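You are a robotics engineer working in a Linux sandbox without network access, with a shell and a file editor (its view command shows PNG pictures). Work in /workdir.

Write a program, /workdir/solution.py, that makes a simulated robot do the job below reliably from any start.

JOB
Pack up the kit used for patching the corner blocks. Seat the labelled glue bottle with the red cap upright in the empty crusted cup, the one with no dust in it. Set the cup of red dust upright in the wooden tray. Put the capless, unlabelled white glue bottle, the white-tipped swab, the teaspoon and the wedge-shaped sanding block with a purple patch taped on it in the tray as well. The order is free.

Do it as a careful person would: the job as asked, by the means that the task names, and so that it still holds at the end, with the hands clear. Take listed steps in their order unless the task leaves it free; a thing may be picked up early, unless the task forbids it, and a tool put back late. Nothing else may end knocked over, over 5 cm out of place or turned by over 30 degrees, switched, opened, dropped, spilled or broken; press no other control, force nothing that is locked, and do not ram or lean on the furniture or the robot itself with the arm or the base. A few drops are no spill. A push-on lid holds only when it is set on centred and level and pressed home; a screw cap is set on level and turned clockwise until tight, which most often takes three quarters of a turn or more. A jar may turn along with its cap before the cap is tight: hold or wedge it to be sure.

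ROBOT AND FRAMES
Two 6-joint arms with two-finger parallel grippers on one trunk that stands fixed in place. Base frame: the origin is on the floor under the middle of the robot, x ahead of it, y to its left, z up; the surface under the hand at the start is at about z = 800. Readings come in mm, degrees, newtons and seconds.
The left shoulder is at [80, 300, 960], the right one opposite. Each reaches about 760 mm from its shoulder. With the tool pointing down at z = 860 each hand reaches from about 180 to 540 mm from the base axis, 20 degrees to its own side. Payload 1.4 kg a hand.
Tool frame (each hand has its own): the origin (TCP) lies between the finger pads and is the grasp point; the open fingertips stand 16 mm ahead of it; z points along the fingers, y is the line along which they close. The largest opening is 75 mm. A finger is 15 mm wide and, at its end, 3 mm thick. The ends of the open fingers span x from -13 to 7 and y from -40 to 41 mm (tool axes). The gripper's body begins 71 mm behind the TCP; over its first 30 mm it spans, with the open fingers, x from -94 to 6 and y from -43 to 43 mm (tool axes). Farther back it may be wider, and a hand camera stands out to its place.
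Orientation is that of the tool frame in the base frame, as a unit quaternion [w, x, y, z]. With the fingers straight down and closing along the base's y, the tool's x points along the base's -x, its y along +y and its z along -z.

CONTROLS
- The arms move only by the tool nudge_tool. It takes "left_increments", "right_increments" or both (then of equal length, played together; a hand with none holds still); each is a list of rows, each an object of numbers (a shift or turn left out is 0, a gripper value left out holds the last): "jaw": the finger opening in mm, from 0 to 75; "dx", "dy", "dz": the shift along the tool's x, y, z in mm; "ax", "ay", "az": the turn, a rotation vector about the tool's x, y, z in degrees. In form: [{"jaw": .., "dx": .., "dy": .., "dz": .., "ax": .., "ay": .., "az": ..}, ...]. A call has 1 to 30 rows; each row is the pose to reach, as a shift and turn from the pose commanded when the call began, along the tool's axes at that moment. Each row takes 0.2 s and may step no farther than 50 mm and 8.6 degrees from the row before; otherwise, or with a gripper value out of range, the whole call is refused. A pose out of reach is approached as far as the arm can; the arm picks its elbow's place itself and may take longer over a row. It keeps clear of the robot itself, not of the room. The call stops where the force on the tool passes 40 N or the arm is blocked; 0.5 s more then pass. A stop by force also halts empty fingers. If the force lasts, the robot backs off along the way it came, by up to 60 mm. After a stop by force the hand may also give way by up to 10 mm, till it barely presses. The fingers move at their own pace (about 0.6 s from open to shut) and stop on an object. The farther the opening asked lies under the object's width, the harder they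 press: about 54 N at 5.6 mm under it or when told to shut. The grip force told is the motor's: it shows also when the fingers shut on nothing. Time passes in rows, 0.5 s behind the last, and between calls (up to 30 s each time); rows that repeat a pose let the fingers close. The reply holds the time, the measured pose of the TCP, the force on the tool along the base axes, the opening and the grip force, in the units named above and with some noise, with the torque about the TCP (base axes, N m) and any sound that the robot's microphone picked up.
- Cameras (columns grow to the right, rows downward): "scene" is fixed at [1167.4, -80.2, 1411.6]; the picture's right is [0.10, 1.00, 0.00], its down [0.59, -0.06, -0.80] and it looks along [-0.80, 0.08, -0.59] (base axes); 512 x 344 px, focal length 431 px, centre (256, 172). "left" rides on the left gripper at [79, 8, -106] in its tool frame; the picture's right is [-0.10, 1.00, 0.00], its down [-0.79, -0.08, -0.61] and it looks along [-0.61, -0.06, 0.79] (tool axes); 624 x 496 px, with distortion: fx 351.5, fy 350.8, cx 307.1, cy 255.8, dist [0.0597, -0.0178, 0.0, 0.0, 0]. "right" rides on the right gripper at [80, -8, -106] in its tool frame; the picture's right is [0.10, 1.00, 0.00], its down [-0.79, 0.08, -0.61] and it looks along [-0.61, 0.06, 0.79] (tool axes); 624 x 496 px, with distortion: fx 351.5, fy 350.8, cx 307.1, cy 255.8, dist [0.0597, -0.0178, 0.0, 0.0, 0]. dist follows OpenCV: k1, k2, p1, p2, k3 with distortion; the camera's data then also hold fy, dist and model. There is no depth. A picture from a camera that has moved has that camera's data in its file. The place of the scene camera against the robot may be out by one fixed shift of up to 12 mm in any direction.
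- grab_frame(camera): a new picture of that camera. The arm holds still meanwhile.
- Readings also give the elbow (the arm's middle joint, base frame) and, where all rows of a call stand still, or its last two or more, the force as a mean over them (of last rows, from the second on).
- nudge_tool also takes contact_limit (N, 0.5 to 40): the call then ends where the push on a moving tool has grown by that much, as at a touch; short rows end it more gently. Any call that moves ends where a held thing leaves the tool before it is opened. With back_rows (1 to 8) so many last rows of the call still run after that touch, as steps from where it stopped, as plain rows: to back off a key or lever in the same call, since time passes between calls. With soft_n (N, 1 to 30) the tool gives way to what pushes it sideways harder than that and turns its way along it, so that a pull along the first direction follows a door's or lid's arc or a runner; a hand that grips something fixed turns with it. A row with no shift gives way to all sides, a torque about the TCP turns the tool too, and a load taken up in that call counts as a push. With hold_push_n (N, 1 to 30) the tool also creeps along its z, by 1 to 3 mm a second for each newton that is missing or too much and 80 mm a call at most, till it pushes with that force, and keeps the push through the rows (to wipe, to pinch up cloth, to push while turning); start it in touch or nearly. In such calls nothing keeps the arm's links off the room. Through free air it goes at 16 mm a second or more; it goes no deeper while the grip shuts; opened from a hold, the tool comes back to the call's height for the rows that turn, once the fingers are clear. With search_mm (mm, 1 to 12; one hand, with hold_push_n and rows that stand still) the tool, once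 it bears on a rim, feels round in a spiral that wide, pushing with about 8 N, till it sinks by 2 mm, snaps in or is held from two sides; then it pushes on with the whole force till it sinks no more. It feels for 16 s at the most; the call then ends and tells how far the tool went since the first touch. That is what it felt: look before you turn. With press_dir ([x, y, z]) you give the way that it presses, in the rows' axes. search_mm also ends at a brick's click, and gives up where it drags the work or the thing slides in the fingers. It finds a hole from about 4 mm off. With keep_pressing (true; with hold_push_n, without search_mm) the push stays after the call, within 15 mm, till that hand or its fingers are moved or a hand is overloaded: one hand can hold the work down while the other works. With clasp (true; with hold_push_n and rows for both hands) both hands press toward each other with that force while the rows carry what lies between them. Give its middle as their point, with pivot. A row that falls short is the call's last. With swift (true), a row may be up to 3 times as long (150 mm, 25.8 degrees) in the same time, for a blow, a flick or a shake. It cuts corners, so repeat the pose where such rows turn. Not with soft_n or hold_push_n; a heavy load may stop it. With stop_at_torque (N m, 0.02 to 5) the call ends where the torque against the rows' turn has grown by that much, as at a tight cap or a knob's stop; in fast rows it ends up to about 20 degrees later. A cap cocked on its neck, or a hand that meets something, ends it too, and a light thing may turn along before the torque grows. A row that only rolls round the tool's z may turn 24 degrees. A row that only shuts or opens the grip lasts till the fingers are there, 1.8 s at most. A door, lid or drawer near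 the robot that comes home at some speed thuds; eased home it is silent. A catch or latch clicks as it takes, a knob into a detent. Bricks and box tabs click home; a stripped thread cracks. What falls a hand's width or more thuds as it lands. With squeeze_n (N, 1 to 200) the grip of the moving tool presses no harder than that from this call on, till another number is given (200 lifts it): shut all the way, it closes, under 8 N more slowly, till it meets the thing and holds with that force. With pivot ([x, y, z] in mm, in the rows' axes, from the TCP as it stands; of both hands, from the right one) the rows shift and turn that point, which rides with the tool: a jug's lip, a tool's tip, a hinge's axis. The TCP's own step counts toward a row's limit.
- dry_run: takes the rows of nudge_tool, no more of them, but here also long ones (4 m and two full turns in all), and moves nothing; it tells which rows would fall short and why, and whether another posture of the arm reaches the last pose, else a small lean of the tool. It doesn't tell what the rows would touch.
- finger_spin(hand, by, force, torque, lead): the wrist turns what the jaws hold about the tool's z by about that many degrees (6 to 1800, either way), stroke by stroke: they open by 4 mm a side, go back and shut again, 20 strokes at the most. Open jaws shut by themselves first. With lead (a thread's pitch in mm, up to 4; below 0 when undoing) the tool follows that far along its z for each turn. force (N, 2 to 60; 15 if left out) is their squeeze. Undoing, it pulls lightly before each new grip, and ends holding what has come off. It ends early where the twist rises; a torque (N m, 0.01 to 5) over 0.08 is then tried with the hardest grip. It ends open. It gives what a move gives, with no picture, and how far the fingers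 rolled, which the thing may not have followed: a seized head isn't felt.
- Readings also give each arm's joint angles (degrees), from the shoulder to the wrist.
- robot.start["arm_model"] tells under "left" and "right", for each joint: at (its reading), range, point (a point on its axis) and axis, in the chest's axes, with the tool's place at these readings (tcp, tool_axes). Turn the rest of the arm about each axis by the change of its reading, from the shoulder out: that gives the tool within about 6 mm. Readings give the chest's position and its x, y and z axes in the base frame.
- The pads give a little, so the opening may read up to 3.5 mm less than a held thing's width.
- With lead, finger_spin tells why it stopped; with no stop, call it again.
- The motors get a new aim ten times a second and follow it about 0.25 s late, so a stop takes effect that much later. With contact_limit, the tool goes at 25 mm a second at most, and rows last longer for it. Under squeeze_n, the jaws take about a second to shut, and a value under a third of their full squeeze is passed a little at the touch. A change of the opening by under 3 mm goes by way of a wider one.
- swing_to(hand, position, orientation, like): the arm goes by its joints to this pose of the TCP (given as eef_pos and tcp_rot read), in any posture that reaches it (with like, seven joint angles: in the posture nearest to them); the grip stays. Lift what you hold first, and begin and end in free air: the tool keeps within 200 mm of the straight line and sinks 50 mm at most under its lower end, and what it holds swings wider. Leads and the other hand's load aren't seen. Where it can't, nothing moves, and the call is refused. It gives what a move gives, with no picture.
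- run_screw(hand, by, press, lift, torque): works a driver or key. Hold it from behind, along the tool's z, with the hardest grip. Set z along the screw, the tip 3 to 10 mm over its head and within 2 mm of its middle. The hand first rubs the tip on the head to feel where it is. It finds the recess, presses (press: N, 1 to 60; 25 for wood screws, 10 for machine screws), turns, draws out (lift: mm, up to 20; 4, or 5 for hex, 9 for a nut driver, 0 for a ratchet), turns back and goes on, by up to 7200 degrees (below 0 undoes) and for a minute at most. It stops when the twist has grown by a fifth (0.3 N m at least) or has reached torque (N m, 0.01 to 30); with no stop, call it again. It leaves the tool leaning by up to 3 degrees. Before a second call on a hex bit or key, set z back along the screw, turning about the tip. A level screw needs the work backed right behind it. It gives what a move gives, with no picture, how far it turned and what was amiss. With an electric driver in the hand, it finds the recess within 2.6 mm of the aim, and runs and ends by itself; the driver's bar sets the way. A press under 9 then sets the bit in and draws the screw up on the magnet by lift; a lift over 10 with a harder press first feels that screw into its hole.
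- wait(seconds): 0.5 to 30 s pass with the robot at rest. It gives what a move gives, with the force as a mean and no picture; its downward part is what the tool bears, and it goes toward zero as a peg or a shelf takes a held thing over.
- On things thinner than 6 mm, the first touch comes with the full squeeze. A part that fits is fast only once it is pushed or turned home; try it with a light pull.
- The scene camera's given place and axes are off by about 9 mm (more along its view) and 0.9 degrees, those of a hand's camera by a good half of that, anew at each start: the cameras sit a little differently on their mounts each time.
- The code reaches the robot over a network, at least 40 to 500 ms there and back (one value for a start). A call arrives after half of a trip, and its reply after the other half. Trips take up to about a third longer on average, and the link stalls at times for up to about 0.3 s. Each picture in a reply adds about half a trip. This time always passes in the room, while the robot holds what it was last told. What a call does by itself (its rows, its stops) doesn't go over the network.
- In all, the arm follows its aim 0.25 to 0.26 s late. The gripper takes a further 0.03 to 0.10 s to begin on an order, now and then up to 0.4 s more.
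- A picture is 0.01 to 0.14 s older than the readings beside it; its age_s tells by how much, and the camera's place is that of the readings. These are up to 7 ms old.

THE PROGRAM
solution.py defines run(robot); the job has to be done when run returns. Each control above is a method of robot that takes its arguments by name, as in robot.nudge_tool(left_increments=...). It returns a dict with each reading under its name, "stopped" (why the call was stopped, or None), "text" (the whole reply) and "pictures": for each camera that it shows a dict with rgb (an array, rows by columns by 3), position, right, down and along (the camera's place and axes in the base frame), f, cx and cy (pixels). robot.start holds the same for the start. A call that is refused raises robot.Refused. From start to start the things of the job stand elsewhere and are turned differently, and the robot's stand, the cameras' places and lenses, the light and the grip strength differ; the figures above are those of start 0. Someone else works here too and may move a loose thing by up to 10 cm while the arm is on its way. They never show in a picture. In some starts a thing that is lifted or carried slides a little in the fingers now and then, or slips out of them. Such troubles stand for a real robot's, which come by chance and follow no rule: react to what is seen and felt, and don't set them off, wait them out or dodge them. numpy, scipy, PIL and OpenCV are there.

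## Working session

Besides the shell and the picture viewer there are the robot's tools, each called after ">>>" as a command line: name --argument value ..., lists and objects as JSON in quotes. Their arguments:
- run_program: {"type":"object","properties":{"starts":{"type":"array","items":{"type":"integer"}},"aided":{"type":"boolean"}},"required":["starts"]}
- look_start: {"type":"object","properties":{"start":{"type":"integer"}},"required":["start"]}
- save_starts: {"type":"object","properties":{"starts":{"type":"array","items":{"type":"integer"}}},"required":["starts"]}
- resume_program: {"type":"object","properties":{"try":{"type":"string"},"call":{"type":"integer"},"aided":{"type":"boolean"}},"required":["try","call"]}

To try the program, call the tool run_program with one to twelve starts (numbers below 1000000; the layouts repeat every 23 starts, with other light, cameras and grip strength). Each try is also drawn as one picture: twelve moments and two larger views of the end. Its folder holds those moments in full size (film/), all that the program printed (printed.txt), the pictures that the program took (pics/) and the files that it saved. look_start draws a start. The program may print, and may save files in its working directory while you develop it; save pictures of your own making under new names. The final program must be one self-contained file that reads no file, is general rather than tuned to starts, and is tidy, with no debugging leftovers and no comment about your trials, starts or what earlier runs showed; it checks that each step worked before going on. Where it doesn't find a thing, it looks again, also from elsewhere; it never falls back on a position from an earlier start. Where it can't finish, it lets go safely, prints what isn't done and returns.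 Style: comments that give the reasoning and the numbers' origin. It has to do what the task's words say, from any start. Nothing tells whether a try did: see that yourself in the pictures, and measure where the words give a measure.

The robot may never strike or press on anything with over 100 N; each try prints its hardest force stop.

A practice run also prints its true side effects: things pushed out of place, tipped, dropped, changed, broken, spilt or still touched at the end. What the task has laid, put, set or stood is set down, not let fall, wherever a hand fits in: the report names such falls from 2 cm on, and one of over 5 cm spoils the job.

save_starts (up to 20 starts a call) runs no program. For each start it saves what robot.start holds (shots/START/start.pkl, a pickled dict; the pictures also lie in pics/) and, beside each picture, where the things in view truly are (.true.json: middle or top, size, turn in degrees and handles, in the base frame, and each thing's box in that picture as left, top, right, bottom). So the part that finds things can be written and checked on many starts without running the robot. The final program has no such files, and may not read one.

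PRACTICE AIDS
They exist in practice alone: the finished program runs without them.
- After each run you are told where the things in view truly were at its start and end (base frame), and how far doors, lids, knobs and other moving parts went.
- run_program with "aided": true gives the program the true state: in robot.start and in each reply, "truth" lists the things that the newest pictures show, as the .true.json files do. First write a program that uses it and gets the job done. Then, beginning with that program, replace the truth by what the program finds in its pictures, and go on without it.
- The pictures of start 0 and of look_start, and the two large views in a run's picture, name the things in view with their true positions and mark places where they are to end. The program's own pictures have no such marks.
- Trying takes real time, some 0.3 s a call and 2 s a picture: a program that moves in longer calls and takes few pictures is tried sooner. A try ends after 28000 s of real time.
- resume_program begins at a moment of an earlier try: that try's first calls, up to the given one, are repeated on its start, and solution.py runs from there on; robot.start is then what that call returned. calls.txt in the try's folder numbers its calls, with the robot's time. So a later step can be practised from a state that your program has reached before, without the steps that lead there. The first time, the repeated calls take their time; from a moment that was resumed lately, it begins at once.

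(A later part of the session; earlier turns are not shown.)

```bash
cd /workdir && ls && wc -l src/*.py && cat build.py && cat src/a_geometry.py
```

```text
build.py
dev
pics
runs
shots
solution.py
src
start0
view
  255 src/a_geometry.py
  257 src/b_vision.py
  218 src/c_world.py
  235 src/d_plan.py
  221 src/e_job.py
 1186 total
import glob,sys
src=''.join(open(f).read() for f in sorted(glob.glob('/workdir/src/[a-z]_*.py')))
open('/workdir/dev/sol.py','w').write(src)
mode=sys.argv[1] if len(sys.argv)>1 else None
if mode=='final': open('/workdir/solution.py','w').write(src)
elif mode: open('/workdir/solution.py','w').write(src+'\n\n'+open(f'/workdir/dev/{mode}.py').read())
import itertools
import math

import cv2
import numpy as np
from numpy.linalg import inv, norm
from scipy.spatial import ConvexHull
from scipy.spatial.transform import Rotation

BENCH = 800.0  # height of the work surface, from the task
SIDE = {"left": 1, "right": -1}
rng = np.random.default_rng(0)


# ---------------------------------------------------------------- poses
# A pose is a 4 x 4 matrix (mm); turns are rotation vectors in degrees.
# The helpers also take stacks of poses, so that many can be tried at once.

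def vec(*components):
    return np.stack(np.broadcast_arrays(*components), -1).astype(float)


def unit(v):
    return v / (norm(v, axis=-1, keepdims=True) + 1e-9)


def frame(position=(0, 0, 0), turn=(0, 0, 0)):
    position, turn = np.broadcast_arrays(position, turn)
    pose = np.zeros(position.shape[:-1] + (4, 4))
    matrices = Rotation.from_rotvec(np.radians(turn).reshape(-1, 3)).as_matrix()
    pose[..., :3, :3] = matrices.reshape(position.shape + (3,))
    pose[..., :3, 3] = position
    pose[..., 3, 3] = 1
    return pose


def shift(x=0, y=0, z=0):
    return frame(vec(x, y, z))


def spin(x=0, y=0, z=0):
    return frame(turn=vec(x, y, z))


def from_six(six):
    return frame(six[..., :3], six[..., 3:])


def to_six(pose):
    turn = Rotation.from_matrix(pose[..., :3, :3].reshape(-1, 3, 3)).as_rotvec(degrees=True)
    return np.concatenate([pose[..., :3, 3], turn.reshape(pose.shape[:-2] + (3,))], -1)


def apply(pose, points):
    """Points (n x 3) of a pose's own frame, in the frame that the pose is given in."""
    return np.asarray(points, float) @ np.swapaxes(pose[..., :3, :3], -1, -2) + pose[..., None, :3, 3]


def apart(a, b):
    """Distance (mm) and angle (degrees) between two poses."""
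    six = to_six(inv(a) @ b)
    return norm(six[..., :3], axis=-1), norm(six[..., 3:], axis=-1)


def lean(pose):
    """How far a pose's z is off the vertical, in degrees."""
    return np.degrees(np.arccos(np.clip(pose[..., 2, 2], -1, 1)))


def grid(*axes):
    return np.array(list(itertools.product(*axes)), float)


# ---------------------------------------------------------------- shapes
# Sizes were measured from pictures of the things. A thing's frame stands at the middle of
# its foot, with z up and x along its length.

class Part:
    """A convex piece of one colour."""

    def __init__(self, colour, corners):
        self.colour, self.corners = colour, np.array(corners, float)
        hull = ConvexHull(self.corners)
        self.planes = np.unique(hull.equations.round(5), axis=0)
        normals = hull.equations[:, :3]
        self.edges = np.array([
            (self.corners[face[k - 1]], self.corners[face[k - 2]], normals[i], normals[j])
            for i, face in enumerate(hull.simplices) for k, j in enumerate(hull.neighbors[i])
            if i < j and normals[i] @ normals[j] < 0.99999])
        low, high = hull.min_bound, hull.max_bound
        self.middle, self.radius = (low + high) / 2, norm(high - low) / 2
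        self.halo = min(0.3 * np.median(high - low), 10)  # how far beside it colours are compared
        points = np.random.default_rng(0).uniform(low, high, (4000, 3))
        self.filling = points[(points @ self.planes[:, :3].T + self.planes[:, 3]).max(1) < 0][:24]

    def edge_samples(self, eye, spacing):
        """Points and directions along the outline and the sharp creases seen from the eye."""
        a, b, n1, n2 = self.edges.transpose(1, 0, 2)
        front1, front2 = ((eye - a) * n1).sum(1) > 0, ((eye - a) * n2).sum(1) > 0
        seen = (front1 != front2) | (front1 & ((n1 * n2).sum(1) < 0.75))
        a, b = a[seen], b[seen]
        ends = np.cumsum(norm(b - a, axis=1))
        at = np.arange(spacing / 2, ends.max(initial=0), spacing)
        i = np.searchsorted(ends, at)
        along = unit(b - a)[i]
        return b[i] - along * (ends[i] - at)[:, None], along

    def entry(self, eye, points, margin=0.0):
        """Where the ray from the eye (0) through each point (1) enters the part; inf for a miss."""
        depth = np.full(len(points), np.inf)
        near = norm(np.cross(unit(points - eye), self.middle - eye), axis=1) < self.radius + 2 * abs(margin)
        outside = self.planes[:, :3] @ eye + self.planes[:, 3] - margin
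        closing = (eye - points[near]) @ self.planes[:, :3].T + 1e-9
        t = outside / closing
        enters = np.where(closing > 0, t, 0).max(1).clip(0)
        depth[near] = np.where(enters < np.where(closing < 0, t, np.inf).min(1), enters, np.inf)
        return depth


def lathe(*rings, sides=24):
    """Corners of a round piece from (radius, height) pairs."""
    angle = np.arange(sides) * 2 * np.pi / sides
    return np.vstack([vec(r * np.cos(angle), r * np.sin(angle), z) for r, z in rings])


def rod(height, *rings):
    """The same, lying along x at a height."""
    return lathe(*rings, sides=10)[:, [2, 0, 1]] + (0, 0, height)


def tray_parts():
    corners = [(1, 1), (-1, 1), (-1, -1), (1, -1)]
    profile = [(104.2, 84, 1), (104.2, 84, 49), (96.5, 76.3, 49), (95.8, 75.6, 8)]
    walls = [Part("tray", [(i * x, j * y, z) for i, j in (corners[k], corners[k - 1]) for x, y, z in profile])
             for k in range(4)]
    return walls + [Part("tray", grid((-96.5, 96.5), (-76.3, 76.3), (1, 7.9)))]


# A finger in sections, in the tool frame: (z, least x, thickness). Its other edge runs along x = 7.
FINGER = np.array([(16, -5, 2.3), (-6, -22.4, 6.3), (-20, -36, 13), (-50, -88, 25), (-58, -88, 28)])


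def fingers(opening, sections=FINGER):
    return [Part("hand", [(x, side * (opening / 2 + y), z) for z, back, thick in sections
                          for x in (7, back) for y in (0, thick)]) for side in (1, -1)]


def hand_parts(opening):
    """What a hand hides in a picture: its fingers, its body and its wrist."""
    return (fingers(opening, FINGER[:2]) + fingers(opening, FINGER[1:])
            + [Part("hand", grid((-94, 8), (-65, 65), (-58, -100))), Part("hand", grid((-110, 0), (-45, 45), (-100, -270)))])


TRAY, CUP, DUST, BLOCK, SWAB, SPOON = "tray", "empty cup", "dust cup", "sanding block", "swab", "teaspoon"
CAPPED, BARE = "labelled bottle", "capless bottle"
BOTTLE = [Part("white", lathe((12.5, 0), (16.4, 3), (16.4, 49), (13.5, 58), (9, 66), (6.3, 73))),
          Part("white", lathe((6.3, 72), (5.8, 81), sides=12))]
PARTS = {
    TRAY: tray_parts(),
    CUP: [Part("cup", lathe((35, 0), (39.3, 5), (40.3, 61.7))), Part("cup", lathe((38.3, 60), (38.3, 61.8)))],
    DUST: [Part("cup", lathe((30, 0), (33.8, 5), (34.6, 63.7))), Part("dust", lathe((32.7, 62), (32.7, 63.8)))],
    CAPPED: BOTTLE + [Part("cap", lathe((6, 83.5), (6, 107), sides=12))],
    BARE: BOTTLE + [Part("white", lathe((2.6, 81), (1.3, 104), sides=8))],
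    BLOCK: [Part("block", [(i * x, y, z) for i in (1, -1) for y in (-15.3, 15.3) for x, z in ((41.7, 0), (7, 35.8))]),
            Part("patch", [(-x, y, 43 - 1.032 * x + t) for x in (13, 39) for y in (-12, 12) for t in (-1, 0.3)])],
    SWAB: [Part("stick", rod(3.5, (2.1, -86), (2.1, 68))),
           Part("white", rod(4.5, (2.5, 64.5), (4.1, 70), (4.6, 76), (3.7, 82), (1, 86)))],
    SPOON: [Part("steel", lathe((1, 9.7), (0.6, 2)) * (22.5, 14.2, 1) + (48, 0, 0)),
            Part("handle", [(x, i * y, z + t) for x, y, z in ((25, 2, 12), (-64, 5, 1), (-70, 3, 1))
                            for i in (1, -1) for t in (0, 1)])],
}
ROUND = (CUP, DUST, CAPPED, BARE)
# For keeping clear: boxes (x range, y range, z range). For round things x stands for the radius.
ANY = (-999, 999)
SOLIDS = {
    TRAY: [((96, 104.5), (-84, 84), (0, 50)), ((-104.5, -96), (-84, 84), (0, 50)),
           ((-104, 104), (76, 84.5), (0, 50)), ((-104, 104), (-84.5, -76), (0, 50))],
    CUP: [((37, 42), ANY, (0, 63))],
    DUST: [((32, 35.5), ANY, (0, 64)), ((-33, 33), ANY, (0, 39))],
    CAPPED: [((-17, 16.5), ANY, (0, 56)), ((-11, 11), ANY, (0, 68)), ((-6, 6), ANY, (0, 107))],
    BARE: [((-17, 16.5), ANY, (0, 56)), ((-11, 11), ANY, (0, 68)), ((-6, 6), ANY, (0, 104))],
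    BLOCK: [((-x, x), (-15.5, 15.5), (0, z)) for x, z in ((42, 10), (30, 23), (16, 36))],
    SWAB: [((-86, 66), (-2, 2), (0, 6)), ((66, 86), (-5, 5), (0, 9))],
    SPOON: [((-70, 25), (-4, 4), (0, 13)), ((25, 71), (-14, 14), (0, 10))],
}
# Points that stand for each thing when it is tested against the others.
SKINS = {
    TRAY: grid((-100, 0, 100), (-80, 0, 80), (25,)),
    CUP: lathe((40, 3), (41, 62), sides=12),
    DUST: lathe((33, 1), (35, 30), (36, 63), sides=14),
    CAPPED: lathe((16, 1), (16.5, 25), (16.5, 50), sides=10),
    BARE: lathe((16, 1), (16.5, 25), (16.5, 50), sides=10),
    BLOCK: np.vstack([grid((-42, -21, 0, 21, 42), (-15.5, 15.5), (1,)), grid((-7, 7), (-15.5, 15.5), (35,))]),
    SWAB: grid(np.linspace(-86, 86, 16), (-2, 2), (3,)),
    SPOON: np.vstack([grid(np.linspace(-70, 25, 8), (-3, 3), (4,)), lathe((1, 5), sides=10) * (22.5, 14.2, 1) + (48, 0, 0)]),
}


def gap(name, pose, points):
    """Distance of points from a thing; below zero inside it."""
    local = apply(inv(pose), points)
    if name in ROUND:
        local = vec(np.hypot(local[..., 0], local[..., 1]), 0, local[..., 2])
    gaps = []
    for box in np.array(SOLIDS[name]):
        x, y, z = (abs(local[..., k] - box[k].mean()) - np.ptp(box[k]) / 2 for k in range(3))
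        most = np.maximum(x, np.maximum(y, z))
        gaps.append(np.where(most < 0, most, np.sqrt(x.clip(0) ** 2 + y.clip(0) ** 2 + z.clip(0) ** 2)))
    return np.min(gaps, axis=0)


# ---------------------------------------------------------------- arms
# Links and ranges are those of robot.start["arm_model"]. Joints: azimuth, shoulder, elbow,
# wrist pitch, wrist swing, roll.
UPPER_ARM, FOREARM, ELBOW_STRAIGHT = 264, math.hypot(60, 245), math.degrees(math.atan2(60, 245))
JOINT_LOW, JOINT_HIGH = np.array([(-140, -88, 2, -88, -88, -118), (140, 118, 175, 88, 88, 118)])


def shoulder(hand):
    return np.array([60, 300 * SIDE[hand], 960])


def azimuth(hand, point):
    offset = point[..., :2] - shoulder(hand)[:2]
    return np.degrees(np.arctan2(offset[..., 1], offset[..., 0]))


def forward(hand, joints):
    around, upper, elbow, pitch, swing, roll = np.moveaxis(joints, -1, 0)
    return (frame(shoulder(hand), vec(0, 0, around)) @ frame((20, 0, 0), vec(0, upper, 0))
            @ frame((0, 0, UPPER_ARM), vec(0, elbow, 0)) @ frame((-60, 0, 245), vec(0, pitch, 0))
            @ frame((0, 0, 73.8), vec(-swing, 0, 0)) @ spin(z=roll) @ shift(44, 0, 166.5))


def inverse(hand, tool):
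    """Joint angles for a tool pose, and the distance from shoulder to wrist that it needs."""
    wrist = apply(tool, [(-44, 0, -166.5)])[..., 0, :]
    around = azimuth(hand, wrist)
    axes = spin(z=-around) @ tool
    pitch = np.arctan2(axes[..., 0, 2], axes[..., 2, 2]) % (2 * np.pi)
    swing, roll = np.arcsin(axes[..., 1, 2].clip(-1, 1)), np.arctan2(axes[..., 1, 0], axes[..., 1, 1])
    wrist = wrist - shoulder(hand)
    out = np.hypot(wrist[..., 0], wrist[..., 1]) - 20 - 73.8 * np.sin(pitch)
    up = wrist[..., 2] - 73.8 * np.cos(pitch)
    span = np.hypot(out, up)
    bend = np.arccos(np.clip((span ** 2 - UPPER_ARM ** 2 - FOREARM ** 2) / (2 * UPPER_ARM * FOREARM), -1, 1))
    upper = np.arctan2(out, up) - np.arctan2(FOREARM * np.sin(bend), UPPER_ARM + FOREARM * np.cos(bend))
    upper, elbow, pitch, swing, roll = np.degrees([upper, bend, pitch, swing, roll])
    elbow = elbow + ELBOW_STRAIGHT
    return vec(around, upper, elbow, pitch - upper - elbow, swing, roll), span


def pointing(position, heading, tilt):
    """A tool pose whose fingers lean from straight down toward a heading; the camera trails behind."""
    return frame(position, vec(0, 0, heading)) @ spin(y=180 - np.asarray(tilt))
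```

```bash
cd /workdir && cat src/b_vision.py
```

```text
# ---------------------------------------------------------------- pictures
# Colours are taken as logarithms and against the bench in the same picture, which takes out
# exposure and colour cast. Channels: brightness, warmth log(R/B), pinkness log(R B / G G).
COLOURS = {  # mean and spread of each surface, measured over many lights
    "bench": ((-0.06, 0.00, 0.000), (0.22, 0.035, 0.018)),
    "tray": ((-0.10, 0.33, -0.080), (0.45, 0.090, 0.035)),
    "cup": ((-0.35, 0.03, -0.050), (0.35, 0.080, 0.022)),
    "dust": ((-0.65, 0.26, 0.150), (0.35, 0.120, 0.060)),
    "white": ((0.18, -0.21, -0.035), (0.32, 0.065, 0.035)),
    "cap": ((-0.55, 0.72, 0.640), (0.45, 0.280, 0.220)),
    "block": ((0.17, 0.03, -0.050), (0.25, 0.100, 0.030)),
    "patch": ((0.10, -0.03, 0.130), (0.30, 0.090, 0.055)),
    "stick": ((0.00, 0.27, -0.160), (0.25, 0.130, 0.070)),
    "steel": ((-0.30, -0.13, -0.025), (0.45, 0.060, 0.035)),
    "handle": ((-0.30, -0.12, -0.020), (0.40, 0.060, 0.035)),
    "hand": ((-1.15, -0.11, -0.010), (0.28, 0.090, 0.030)),
    "floor": ((-0.25, -0.15, 0.020), (0.18, 0.025, 0.016)),
}
# A search starts from how a thing looks in plan: its main colour, the height at which to slice,
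# half its length and width there, the step for turning that slice, and further turns to try.
SLICES = {
    TRAY: ("tray", 25, 104, 84, 10, [0]),
    CUP: ("cup", 33, 38, 38, 180, [0]),
    DUST: ("cup", 33, 33, 33, 180, [0]),
    CAPPED: ("white", 35, 16, 16, 180, [0]),
    BARE: ("white", 35, 16, 16, 180, [0]),
    BLOCK: ("block", 15, 30, 16, 30, range(0, 360, 30)),
    SWAB: ("stick", 4, 78, 2.5, 4, [0, 180]),
    SPOON: ("steel", 7, 68, 5, 6, [0, 180]),
}
DUST_DEPTH = 25  # the dust lies this far under the cup's rim


class View:
    """One picture, with its camera's pose and the known things that stand in the way."""

    def __init__(self, picture, hands):
        self.hands = hands  # each hand's parts at its present opening
        self.pose, self.blockers = None, {}  # set by the World; blockers: name -> (parts, pose)
        self.focal = np.array([picture["f"], picture.get("fy", picture["f"])])
        self.centre = np.array([picture["cx"], picture["cy"]]) - 0.5
        self.dist = picture.get("dist", (0, 0))[:2]
        self.size = np.array(picture["rgb"].shape[1::-1])
        logs = np.log(cv2.GaussianBlur(picture["rgb"].astype(np.float32), (0, 0), 0.8) + 8)
        red, green, blue = cv2.split(logs)
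        self.colour = np.dstack([logs.mean(2), red - blue, red + blue - 2 * green])
        # Edges of hue count too: wood on wood differs little in brightness.
        layers = np.dstack([logs.mean(2), 3 * cv2.GaussianBlur(np.dstack([red - green, green - blue]), (0, 0), 0.9)])
        gx, gy = cv2.Sobel(layers, -1, 1, 0) / 8, cv2.Sobel(layers, -1, 0, 1) / 8
        self.tensor = np.dstack([(gx * gx).sum(2), (gx * gy).sum(2), (gy * gy).sum(2)])
        self.like = {}

    def classify(self, bench_points):
        """Work out, for each colour, how like it each pixel is (0 to 1); False if no bench shows."""
        bench_points = bench_points[self.shows(bench_points)]
        if len(bench_points) < 12:
            return False
        colour = self.colour - np.median(self.sample(self.colour, self.pixels(bench_points)), axis=0)
        density = {}
        for name, (mean, spread) in COLOURS.items():
            d = (colour - np.float32(mean)) / np.float32(spread)
            # Student's t: its long tails allow for glare and shade.
            density[name] = (1 + np.einsum("ijk,ijk->ij", d, d) / 4) ** -3.5 / math.prod(spread)
        # Several colours overlap, so the likeliest is only a weak rival; the grounds are full ones.
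        rivals = 0.3 * np.max(list(density.values()), axis=0) + 6
        ground = density.pop("bench") + density["tray"]
        backdrop = ground + density.pop("floor") + density["hand"]
        for name, own in density.items():
            kin = density["tray"] if name in ("tray", "stick") else own if name == "hand" else 0
            self.like[name] = 1.3 * own / (own + rivals + backdrop - kin)
        self.like["ground"] = 1.3 * ground / (0.7 * ground + 2 * rivals)
        return True

    def pixels(self, points, pose=np.eye(4)):
        seen = apply(inv(self.pose) @ pose, points)
        flat = seen[..., :2] / np.maximum(seen[..., 2:], 1)
        r2 = np.minimum((flat * flat).sum(-1, keepdims=True), 2.5)
        return flat * (1 + self.dist[0] * r2 + self.dist[1] * r2 * r2) * self.focal + self.centre

    def shows(self, points, but=None):
        """Which points are in the picture and hidden by no known thing, but for the named one."""
        pixels = self.pixels(points)
        shown = ((pixels > 3) & (pixels < self.size - 4)).all(1) & (apply(inv(self.pose), points)[:, 2] > 20)
        for name, (parts, pose) in self.blockers.items():
            if name != but:
                eye, local = (inv(pose) @ self.pose)[:3, 3], apply(inv(pose), points)
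                for part in parts:
                    shown &= part.entry(eye, local, 1.5 if name in SIDE else -0.5) > 1
        return shown

    @staticmethod
    def sample(image, pixels):
        where = pixels.reshape(-1, pixels.shape[-2], 2).astype(np.float32)
        values = cv2.remap(image, where, None, cv2.INTER_LINEAR, borderMode=cv2.BORDER_REPLICATE)
        return values.reshape(pixels.shape[:-1] + image.shape[2:])

    def edge(self, pixels, normals):
        """Strength of an edge that runs square to the normal, less what runs along it."""
        t, nx, ny = self.sample(self.tensor, pixels), normals[..., 0], normals[..., 1]
        across = t[..., 0] * nx * nx + 2 * t[..., 1] * nx * ny + t[..., 2] * ny * ny
        return (np.sqrt(abs(across)) - np.sqrt(abs(t[..., 0] + t[..., 2] - across))).clip(0)


def sureness(strength):
    """Edge strength on a scale from 0 to 1; the grain of the wood stays under the half."""
    return strength / (strength + 0.02)


class Outline:
    """What a thing near a pose must show in a view: edges, and probes of colour on and beside it."""

    def __init__(self, view, name, pose, parts=None, spacing=5):
        self.view, parts = view, parts or PARTS[name]
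        eye = (inv(pose) @ view.pose)[:3, 3]
        self.pixel = norm(eye - parts[0].middle) / view.focal[0]  # mm that a pixel covers
        step = max(spacing * self.pixel, spacing * parts[0].radius / 100)
        samples = [part.edge_samples(eye, step) for part in parts]
        points, along = (np.vstack(column) for column in zip(*samples))
        probes = [part.filling for part in parts]
        for part, (at, direction) in zip(parts, samples):
            aside = unit(np.cross(direction, at - eye)) * max(part.halo, 3 * self.pixel)
            probes += [(at + aside)[::2], (at - aside)[::2]]
        probes = np.vstack(probes)

        front = np.min([part.entry(eye, points, -0.4) for part in parts], axis=0) > 1
        shown = front & view.shows(apply(pose, points), name)
        self.points, self.along = points[shown], along[shown]
        self.share = shown.sum() / max(front.sum(), 1)  # how much of the thing is in sight

        depth = np.array([part.entry(eye, probes) for part in parts])
        colours = np.where(np.isfinite(depth.min(0)), np.array([part.colour for part in parts])[depth.argmin(0)], "")
        if name == DUST:  # a ray into the mouth meets the dust or, if it is flat, the far wall
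            rays = probes - eye
            on_dust = eye + rays * ((64 - DUST_DEPTH - eye[2]) / rays[:, 2:])
            colours[(colours == "dust") & (norm(on_dust[:, :2], axis=1) > 31)] = "cup"
        shown = view.shows(apply(pose, probes), name)
        self.beside = probes[shown & (colours == "")]
        groups = {part.colour: probes[shown & (colours == part.colour)] for part in parts}
        self.on = {colour: group for colour, group in groups.items() if len(group) >= 3}
        self.main = parts[0].colour
        # What tells the thing from its likes (tip, cap, bowl) must show; patch and dust may face away.
        self.whole = self.share * math.prod(0.85 if colour in ("patch", "dust") else 0.5
                                            for colour in groups if colour not in self.on)
        self.usable = len(self.points) >= 8 and len(self.beside) >= 3 and len(self.on) > 0

    def normals(self, poses):
        pixels = self.view.pixels(self.points, poses)
        return pixels, unit(self.view.pixels(self.points + self.along, poses) - pixels)[..., ::-1] * (1, -1)

    def colour_fit(self, poses):
        """Each colour where it belongs (the worst counts most), and plain ground beside the thing."""
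        def share(colour, probes):
            return self.view.sample(self.view.like[colour], self.view.pixels(probes, poses)).mean(-1)

        on = len(self.on) / sum(1 / (share(colour, probes) + 0.03) for colour, probes in self.on.items())
        return on * (1 - share(self.main, self.beside)).clip(0) * (0.4 + 0.6 * share("ground", self.beside))

    def edge_fit(self, poses):
        return sureness(self.view.edge(*self.normals(poses))).mean(-1)

    def score(self, poses):
        return self.edge_fit(poses) * np.sqrt(self.colour_fit(poses))


def climb(view, name, pose, spread, rounds, parts=None):
    """Random search round a pose, narrower each round. `spread` (6 x 6) turns unit noise into
    shifts and turns of the thing. Gives the best score and pose."""
    score = 0.0
    for i in range(rounds):
        outline = Outline(view, name, pose, parts)
        if not outline.usable:
            return 0.0, pose
        steps = rng.normal(size=(250, 6)) @ spread.T * 0.55 ** i
        steps[0] = 0
        poses = pose @ from_six(steps)
        scores = outline.score(poses)
        score, pose = scores.max(), poses[scores.argmax()]
    return score, pose


def blobs(view, name, low, high, ground):
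    """Rough poses, best first, where a level slice through the picture looks like the thing in plan."""
    colour, height, length, width, turn_step, _ = SLICES[name]
    step, rim = max(2, width / 5), max(7, width / 2)
    xs, ys = (np.arange(a - length, b + length, step) for a, b in zip(low, high))
    points = vec(xs[:, None], ys, height)
    points[..., 2] += ground(points)
    pixels = view.pixels(points)
    inside = ((pixels > 0) & (pixels < view.size)).all(-1)
    like, plain = (view.sample(view.like[c], pixels) * inside for c in (colour, "ground"))
    span = np.arange(-(length + rim) // step, (length + rim) // step + 2) * step
    turns, fits = range(0, 180, turn_step), []
    for turn in turns:
        x, y, _ = abs(apply(spin(z=-turn), vec(span[:, None], span, 0))).transpose(2, 0, 1)
        beyond = np.hypot(x, y) - length if name in ROUND else np.maximum(x - length, y - width)
        on, beside = (k / k.sum() for k in (beyond < 0, (beyond > step) & (beyond < step + rim)))
        fits.append(cv2.filter2D(like, -1, on - 0.7 * beside) * (0.3 + cv2.filter2D(plain, -1, beside)))
    fit, turn = np.max(fits, axis=0), np.take(turns, np.argmax(fits, axis=0))
    peak = (fit == cv2.dilate(fit, np.ones((11, 11)))) & (fit > 0.03)
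    peak &= ((points[..., :2] >= low) & (points[..., :2] <= high)).all(-1)
    order = np.argsort(-fit[peak])[:40]
    return frame(points[peak] - (0, 0, height), vec(0, 0, turn[peak]))[order] if peak.any() else []


def search(view, name, low, high, ground, barred, most=5):
    """Find a thing standing anywhere in a rectangle. Gives the best score and pose."""
    _, _, length, width, turn_step, turns = SLICES[name]
    spread = np.diag([min(0.3 * length, 12), min(0.4 * width + 1, 12), 0, 0, 0, (name not in ROUND) * 0.4 * turn_step])
    starts = [pose for pose in blobs(view, name, low, high, ground) if not barred(pose)][:most]

    def attempt(pose, spread, rounds):
        score, pose = climb(view, name, pose, spread, rounds)
        return score * Outline(view, name, pose).whole ** 0.7 * (not barred(pose)), pose

    tries = sorted((attempt(pose @ spin(z=turn), spread, 1) for pose in starts for turn in turns), key=lambda t: -t[0])
    return max((attempt(pose, 0.7 * spread, 4) for _, pose in tries[:most]), key=lambda t: t[0], default=(0.0, None))


def measure(view, name, pose, parts=None):
    """Fit all six freedoms of a thing to the edges near its outline.

    Gives the pose and rows A, z that sum up the evidence: A d = z +- 1 for a further small
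    move d of the thing. A single picture leaves some freedoms open, and A says which."""
    loose = np.diag(1 / np.array([10, 10, 10, 3, 3, 3.0]) ** 2)  # only keeps open freedoms from wandering
    start = pose
    for reach in (5, 4, 3, 2.5, 2):  # pixels searched on either side of the outline
        outline = Outline(view, name, pose, parts, spacing=3)
        if not outline.usable:
            return None
        pixels, normals = outline.normals(pose)
        offsets = np.arange(-reach, reach + 0.1, 0.25)
        across = pixels[:, None] + offsets[:, None] * normals[:, None]
        sideways = normals[:, None, ::-1] * (1, -1)
        strength = np.mean([view.edge(across + k * sideways, normals[:, None]) for k in (-1.5, 0, 1.5)], axis=0)
        best = (strength * np.exp(-0.5 * (offsets / reach) ** 2)).argmax(1)
        found = offsets[best]
        trust = sureness(strength[np.arange(len(best)), best]) ** 2 * (abs(found) < reach)
        moved = view.pixels(outline.points, pose @ from_six(0.05 * np.eye(6)))
        slope = ((moved - pixels) * normals).sum(-1).T / 0.05
        step = np.zeros(6)
        for _ in range(4):
            weight = 0.5 * trust / (1 + ((found - slope @ step) / (reach / 3)) ** 2)
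            information = slope.T @ (slope * weight[:, None])
            pull = slope.T @ (weight * found)
            step = np.linalg.solve(information + loose, pull - loose @ to_six(inv(start) @ pose))
        pose = pose @ from_six(step)
    # However many edges agree, the shapes are true only to about half a pixel, 1 % in size
    # (and so in distance) and a degree or so; a long thing's turn is better known.
    sight = (inv(pose) @ view.pose)[:3, 3]
    floor = np.diag([0.3 ** 2 + (0.4 * outline.pixel) ** 2] * 3 + [(60 / np.ptp(outline.points, axis=0).max()) ** 2] * 3)
    floor[:3, :3] += np.outer(sight, sight) * 0.01 ** 2
    damp = inv(np.eye(6) + information @ floor)
    values, vectors = np.linalg.eigh(damp @ information)
    roots = np.sqrt(values.clip(1e-6))
    return pose, roots[:, None] * vectors.T, vectors.T @ damp @ (pull - information @ step) / roots
```

```bash
cd /workdir && cat src/c_world.py
```

```text
# ---------------------------------------------------------------- what is where
FLOORS = {TRAY: 8, CUP: 3}  # thickness of their bottoms
BENCH_AREA = np.array([(280, -520), (830, 470)])  # all that an arm could reach
BENCH_POINTS = grid(range(430, 740, 12), range(-400, 330, 15), (BENCH,))
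FOUND = 0.38  # true matches mostly score 0.45 to 0.75, chance ones under 0.35
PLAY = np.array([1.5, 1.5, 1.5, 0.4, 0.4, 0.4])  # what a hand's error changes by from posture to posture
SLIP = np.array([2.5, 0.7, 2.5, 2, 4, 2])  # a held thing mostly moves in the plane of the pads


def camera_pose(picture):
    return np.vstack([np.column_stack([picture[k] for k in ("right", "down", "along", "position")]), (0, 0, 0, 1)])


def read_pose(reply, hand):
    turn = Rotation.from_quat(np.roll(reply[hand + "_tcp_rot"], -1)).as_rotvec(degrees=True)
    return frame(reply[hand + "_eef_pos"], turn)


class World:
    """A Kalman filter over the poses of the things and the errors of the cameras and joints.

    Readings are degrees and millimetres off, but a hand's camera sees both its fingertips and
    things of known size standing on the bench, which fixes where the fingers truly are."""

    def __init__(self, robot):
        self.robot = robot
        start = robot.start
        blocks = ["scene", *PARTS, *itertools.product(SIDE, ("joints", "play", "mount"))]
        self.block = {key: slice(6 * i, 6 * i + 6) for i, key in enumerate(blocks)}
        self.error = np.zeros(6 * len(blocks))
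        self.cover = np.zeros((len(self.error),) * 2)
        self.anchor, self.holder = {}, {}  # thing -> its pose (in the hand, if held); thing -> hand
        self.scene = camera_pose(start["pictures"]["scene"])
        self.reset("scene", (10, 10, 12, 1, 1, 1))
        self.joints, self.opening, self.mount, self.calibrated = {}, {}, {}, dict.fromkeys(SIDE, 0)
        for hand in SIDE:
            self.mount[hand] = inv(read_pose(start, hand)) @ camera_pose(start["pictures"][hand])
            self.joints[hand] = inverse(hand, read_pose(start, hand))[0]
            self.reset((hand, "joints"), (1, 1, 1, 2, 2, 2))
            self.reset((hand, "play"), PLAY)
            self.reset((hand, "mount"), (4, 4, 4, 0.6, 0.6, 0.6))
        self.read(start)

    def reset(self, key, spread):
        block = self.block[key]
        self.error[block] = self.cover[block] = self.cover[:, block] = 0
        self.loosen(key, spread)

    def loosen(self, key, spread):
        self.cover[self.block[key], self.block[key]] += np.diag(np.square(spread))

    def read(self, reply):
        for hand in SIDE:
            self.opening[hand] = reply[hand + "_opening"]
            self.move_to(hand, read_pose(reply, hand))

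    def move_to(self, hand, reading):
        """The farther a hand has gone, the less its last error says about the next."""
        distance, angle = apart(forward(hand, self.joints[hand]), reading)
        keep, block = math.exp(-distance / 400 - angle / 90), self.block[hand, "play"]
        self.error[block] *= keep
        self.cover[block] *= keep
        self.cover[:, block] *= keep
        self.loosen((hand, "play"), PLAY * math.sqrt(1 - keep ** 2))
        self.joints[hand] = inverse(hand, reading)[0]

    def pose(self, key, error=None):
        """The true pose of a hand or a thing."""
        error = self.error if error is None else error
        if key in SIDE:
            joints = self.joints[key] + error[..., self.block[key, "joints"]]
            return forward(key, joints) @ from_six(error[..., self.block[key, "play"]])
        own = from_six(error[..., self.block[key]])
        if key in self.holder:
            return self.pose(self.holder[key], error) @ own @ self.anchor[key]
        return self.anchor[key] @ own

    def camera(self, name, error=None):
        error = self.error if error is None else error
        if name == "scene":
            return self.scene @ from_six(error[..., self.block[name]])
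        return self.pose(name, error) @ self.mount[name] @ from_six(error[..., self.block[name, "mount"]])

    def joints_for(self, hand, tools):
        """What the joints will read when the hand truly has these poses, and the arm's span then."""
        joints, span = inverse(hand, tools @ inv(from_six(self.error[self.block[hand, "play"]])))
        return joints - self.error[self.block[hand, "joints"]], span

    def standing(self, but=None):
        return {name: self.pose(name) for name in self.anchor if name not in self.holder and name != but}

    def within(self, name, points):
        """Which points lie over the inside of the tray or of the empty cup."""
        local = apply(inv(self.pose(name)), points)[..., :2]
        return (abs(local) < (96.5, 76.5)).all(-1) if name == TRAY else norm(local, axis=-1) < 38.5

    def ground(self, points, but=None):
        height = np.full(points.shape[:-1], BENCH)
        for name, floor in FLOORS.items():
            if name in self.anchor and name != but:
                height += floor * self.within(name, points)
        return height

    def stand(self, name, pose, doubt):
        """Note a thing as standing level near this pose, to within `doubt` mm."""
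        self.holder.pop(name, None)
        turn = math.degrees(math.atan2(pose[1, 0], pose[0, 0]))
        self.anchor[name] = frame((*pose[:2, 3], self.ground(pose[None, :3, 3], name)[0]), (0, 0, turn))
        self.reset(name, (doubt, doubt, 0.4, 0.3, 0.3, 0 if name in ROUND else doubt / 2))

    def hold(self, name, hand, grip):
        self.holder[name], self.anchor[name] = hand, inv(grip)
        self.reset(name, SLIP)

    def forget(self, name):
        self.holder.pop(name, None)
        self.anchor.pop(name, None)

    def relative(self, camera, key, origin):
        """Where a camera should see a thing, as a small move from `origin`, and how each error bears on that."""
        errors = self.error + 0.01 * np.eye(len(self.error) + 1, len(self.error), -1)
        seen = to_six(inv(origin) @ inv(self.camera(camera, errors)) @ self.pose(key, errors))
        return seen[0], (seen[1:] - seen[0]).T / 0.01

    def absorb(self, view, camera, key, pose, parts=None):
        """Measure a thing closely and update the filter, unless that goes against all known so far."""
        fit = measure(view, key, pose, parts)
        if fit is None:
            return False
        pose, rows, values = fit
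        expected, slope = self.relative(camera, key, inv(view.pose) @ pose)
        rows, surprise = rows @ slope, values - rows @ expected
        weight = inv(rows @ self.cover @ rows.T + np.eye(6))
        if surprise @ weight @ surprise > 30:  # chi-square, six freedoms
            return False
        gain = self.cover @ rows.T @ weight
        self.error += gain @ surprise
        self.cover -= gain @ rows @ self.cover
        self.aim(view, camera)
        return True

    def aim(self, view, camera):
        """Bring a view up to date with the filter."""
        view.pose = self.camera(camera)
        view.blockers = {name: (PARTS[name], self.pose(name)) for name in self.anchor}
        view.blockers.update({hand: (view.hands[hand], self.pose(hand)) for hand in SIDE})

    def follow(self, view, camera, key, widen=1.3, parts=None):
        """Search for a thing as far round its expected pose as the filter is in doubt."""
        pose = self.pose(key)
        _, slope = self.relative(camera, key, inv(view.pose) @ pose)
        values, vectors = np.linalg.eigh(slope @ self.cover @ slope.T)
        spread = vectors * np.sqrt(values.clip(0)) * widen
        rounds = 3 + int(math.log2(1 + norm(spread[:3]) / 2))
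        return max((climb(view, key, pose, spread, rounds, parts) for _ in range(rounds - 2)), key=lambda t: t[0])

    def seek(self, view, name, area):
        """Search an area for a thing that stands free of the others."""
        others = self.standing(but=name)

        def barred(pose):
            points = apply(pose, np.vstack([SKINS[name], PARTS[name][0].filling]))
            inside = any(self.within(box, pose[None, :3, 3])[0] for box in FLOORS if box in others)
            return (inside and name in FLOORS) or any(
                gap(other, at, points).min() < -5 or norm(at[:2, 3] - pose[:2, 3]) < 25 * (other in ROUND and other != CUP)
                for other, at in others.items())

        return search(view, name, *area, lambda points: self.ground(points, name), barred)

    def look(self, camera):
        """Take a picture and learn from it. Gives the score of each thing that should show in it."""
        picture = self.robot.grab_frame(camera=camera)["pictures"][camera]
        if camera in SIDE:
            self.move_to(camera, camera_pose(picture) @ inv(self.mount[camera]))
        view = View(picture, {hand: hand_parts(self.opening[hand]) for hand in SIDE})
        self.aim(view, camera)
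        if not view.classify(BENCH_POINTS):
            return {}
        if camera in SIDE and self.opening[camera] > 70 and self.calibrated[camera] < 3:
            tips = fingers(self.opening[camera], FINGER[:2])
            score, pose = self.follow(view, camera, camera, parts=tips)
            self.calibrated[camera] += bool(score > 0.3 and self.absorb(view, camera, camera, pose, tips))

        # Large things first: they fix the camera, and the search for the small ones narrows.
        scores, missed = {}, []
        for name in [name for name in PARTS if name in self.anchor]:
            outline = Outline(view, name, self.pose(name))
            if not outline.usable or outline.share < (0.15 if name in self.holder else 0.3):
                continue
            if name in self.holder:
                self.loosen(name, SLIP / 2)
            scores[name], pose = self.follow(view, camera, name)
            if not (scores[name] > FOUND and self.absorb(view, camera, name, pose)):
                missed.append(name)

        for name in missed:
            if name in self.holder:
                score, pose = self.follow(view, camera, name, widen=4)
                if score > FOUND:
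                    self.hold(name, self.holder[name], inv(pose) @ self.pose(self.holder[name]))
            else:  # someone may have moved it, by up to 10 cm
                near = self.pose(name)[:2, 3]
                score, pose = self.seek(view, name, (near - 130, near + 130))
                if score > max(FOUND, scores[name] - 0.05):
                    self.stand(name, pose, 15)
                else:
                    score = 0
            scores[name] = score if score > FOUND and self.absorb(view, camera, name, pose) else min(scores[name], FOUND)

        for name in [name for name in PARTS if name not in self.anchor]:
            score, pose = self.seek(view, name, BENCH_AREA)
            if score > FOUND:
                self.stand(name, pose, 40)
                self.absorb(view, camera, name, pose)
                scores[name] = score
        return scores
```

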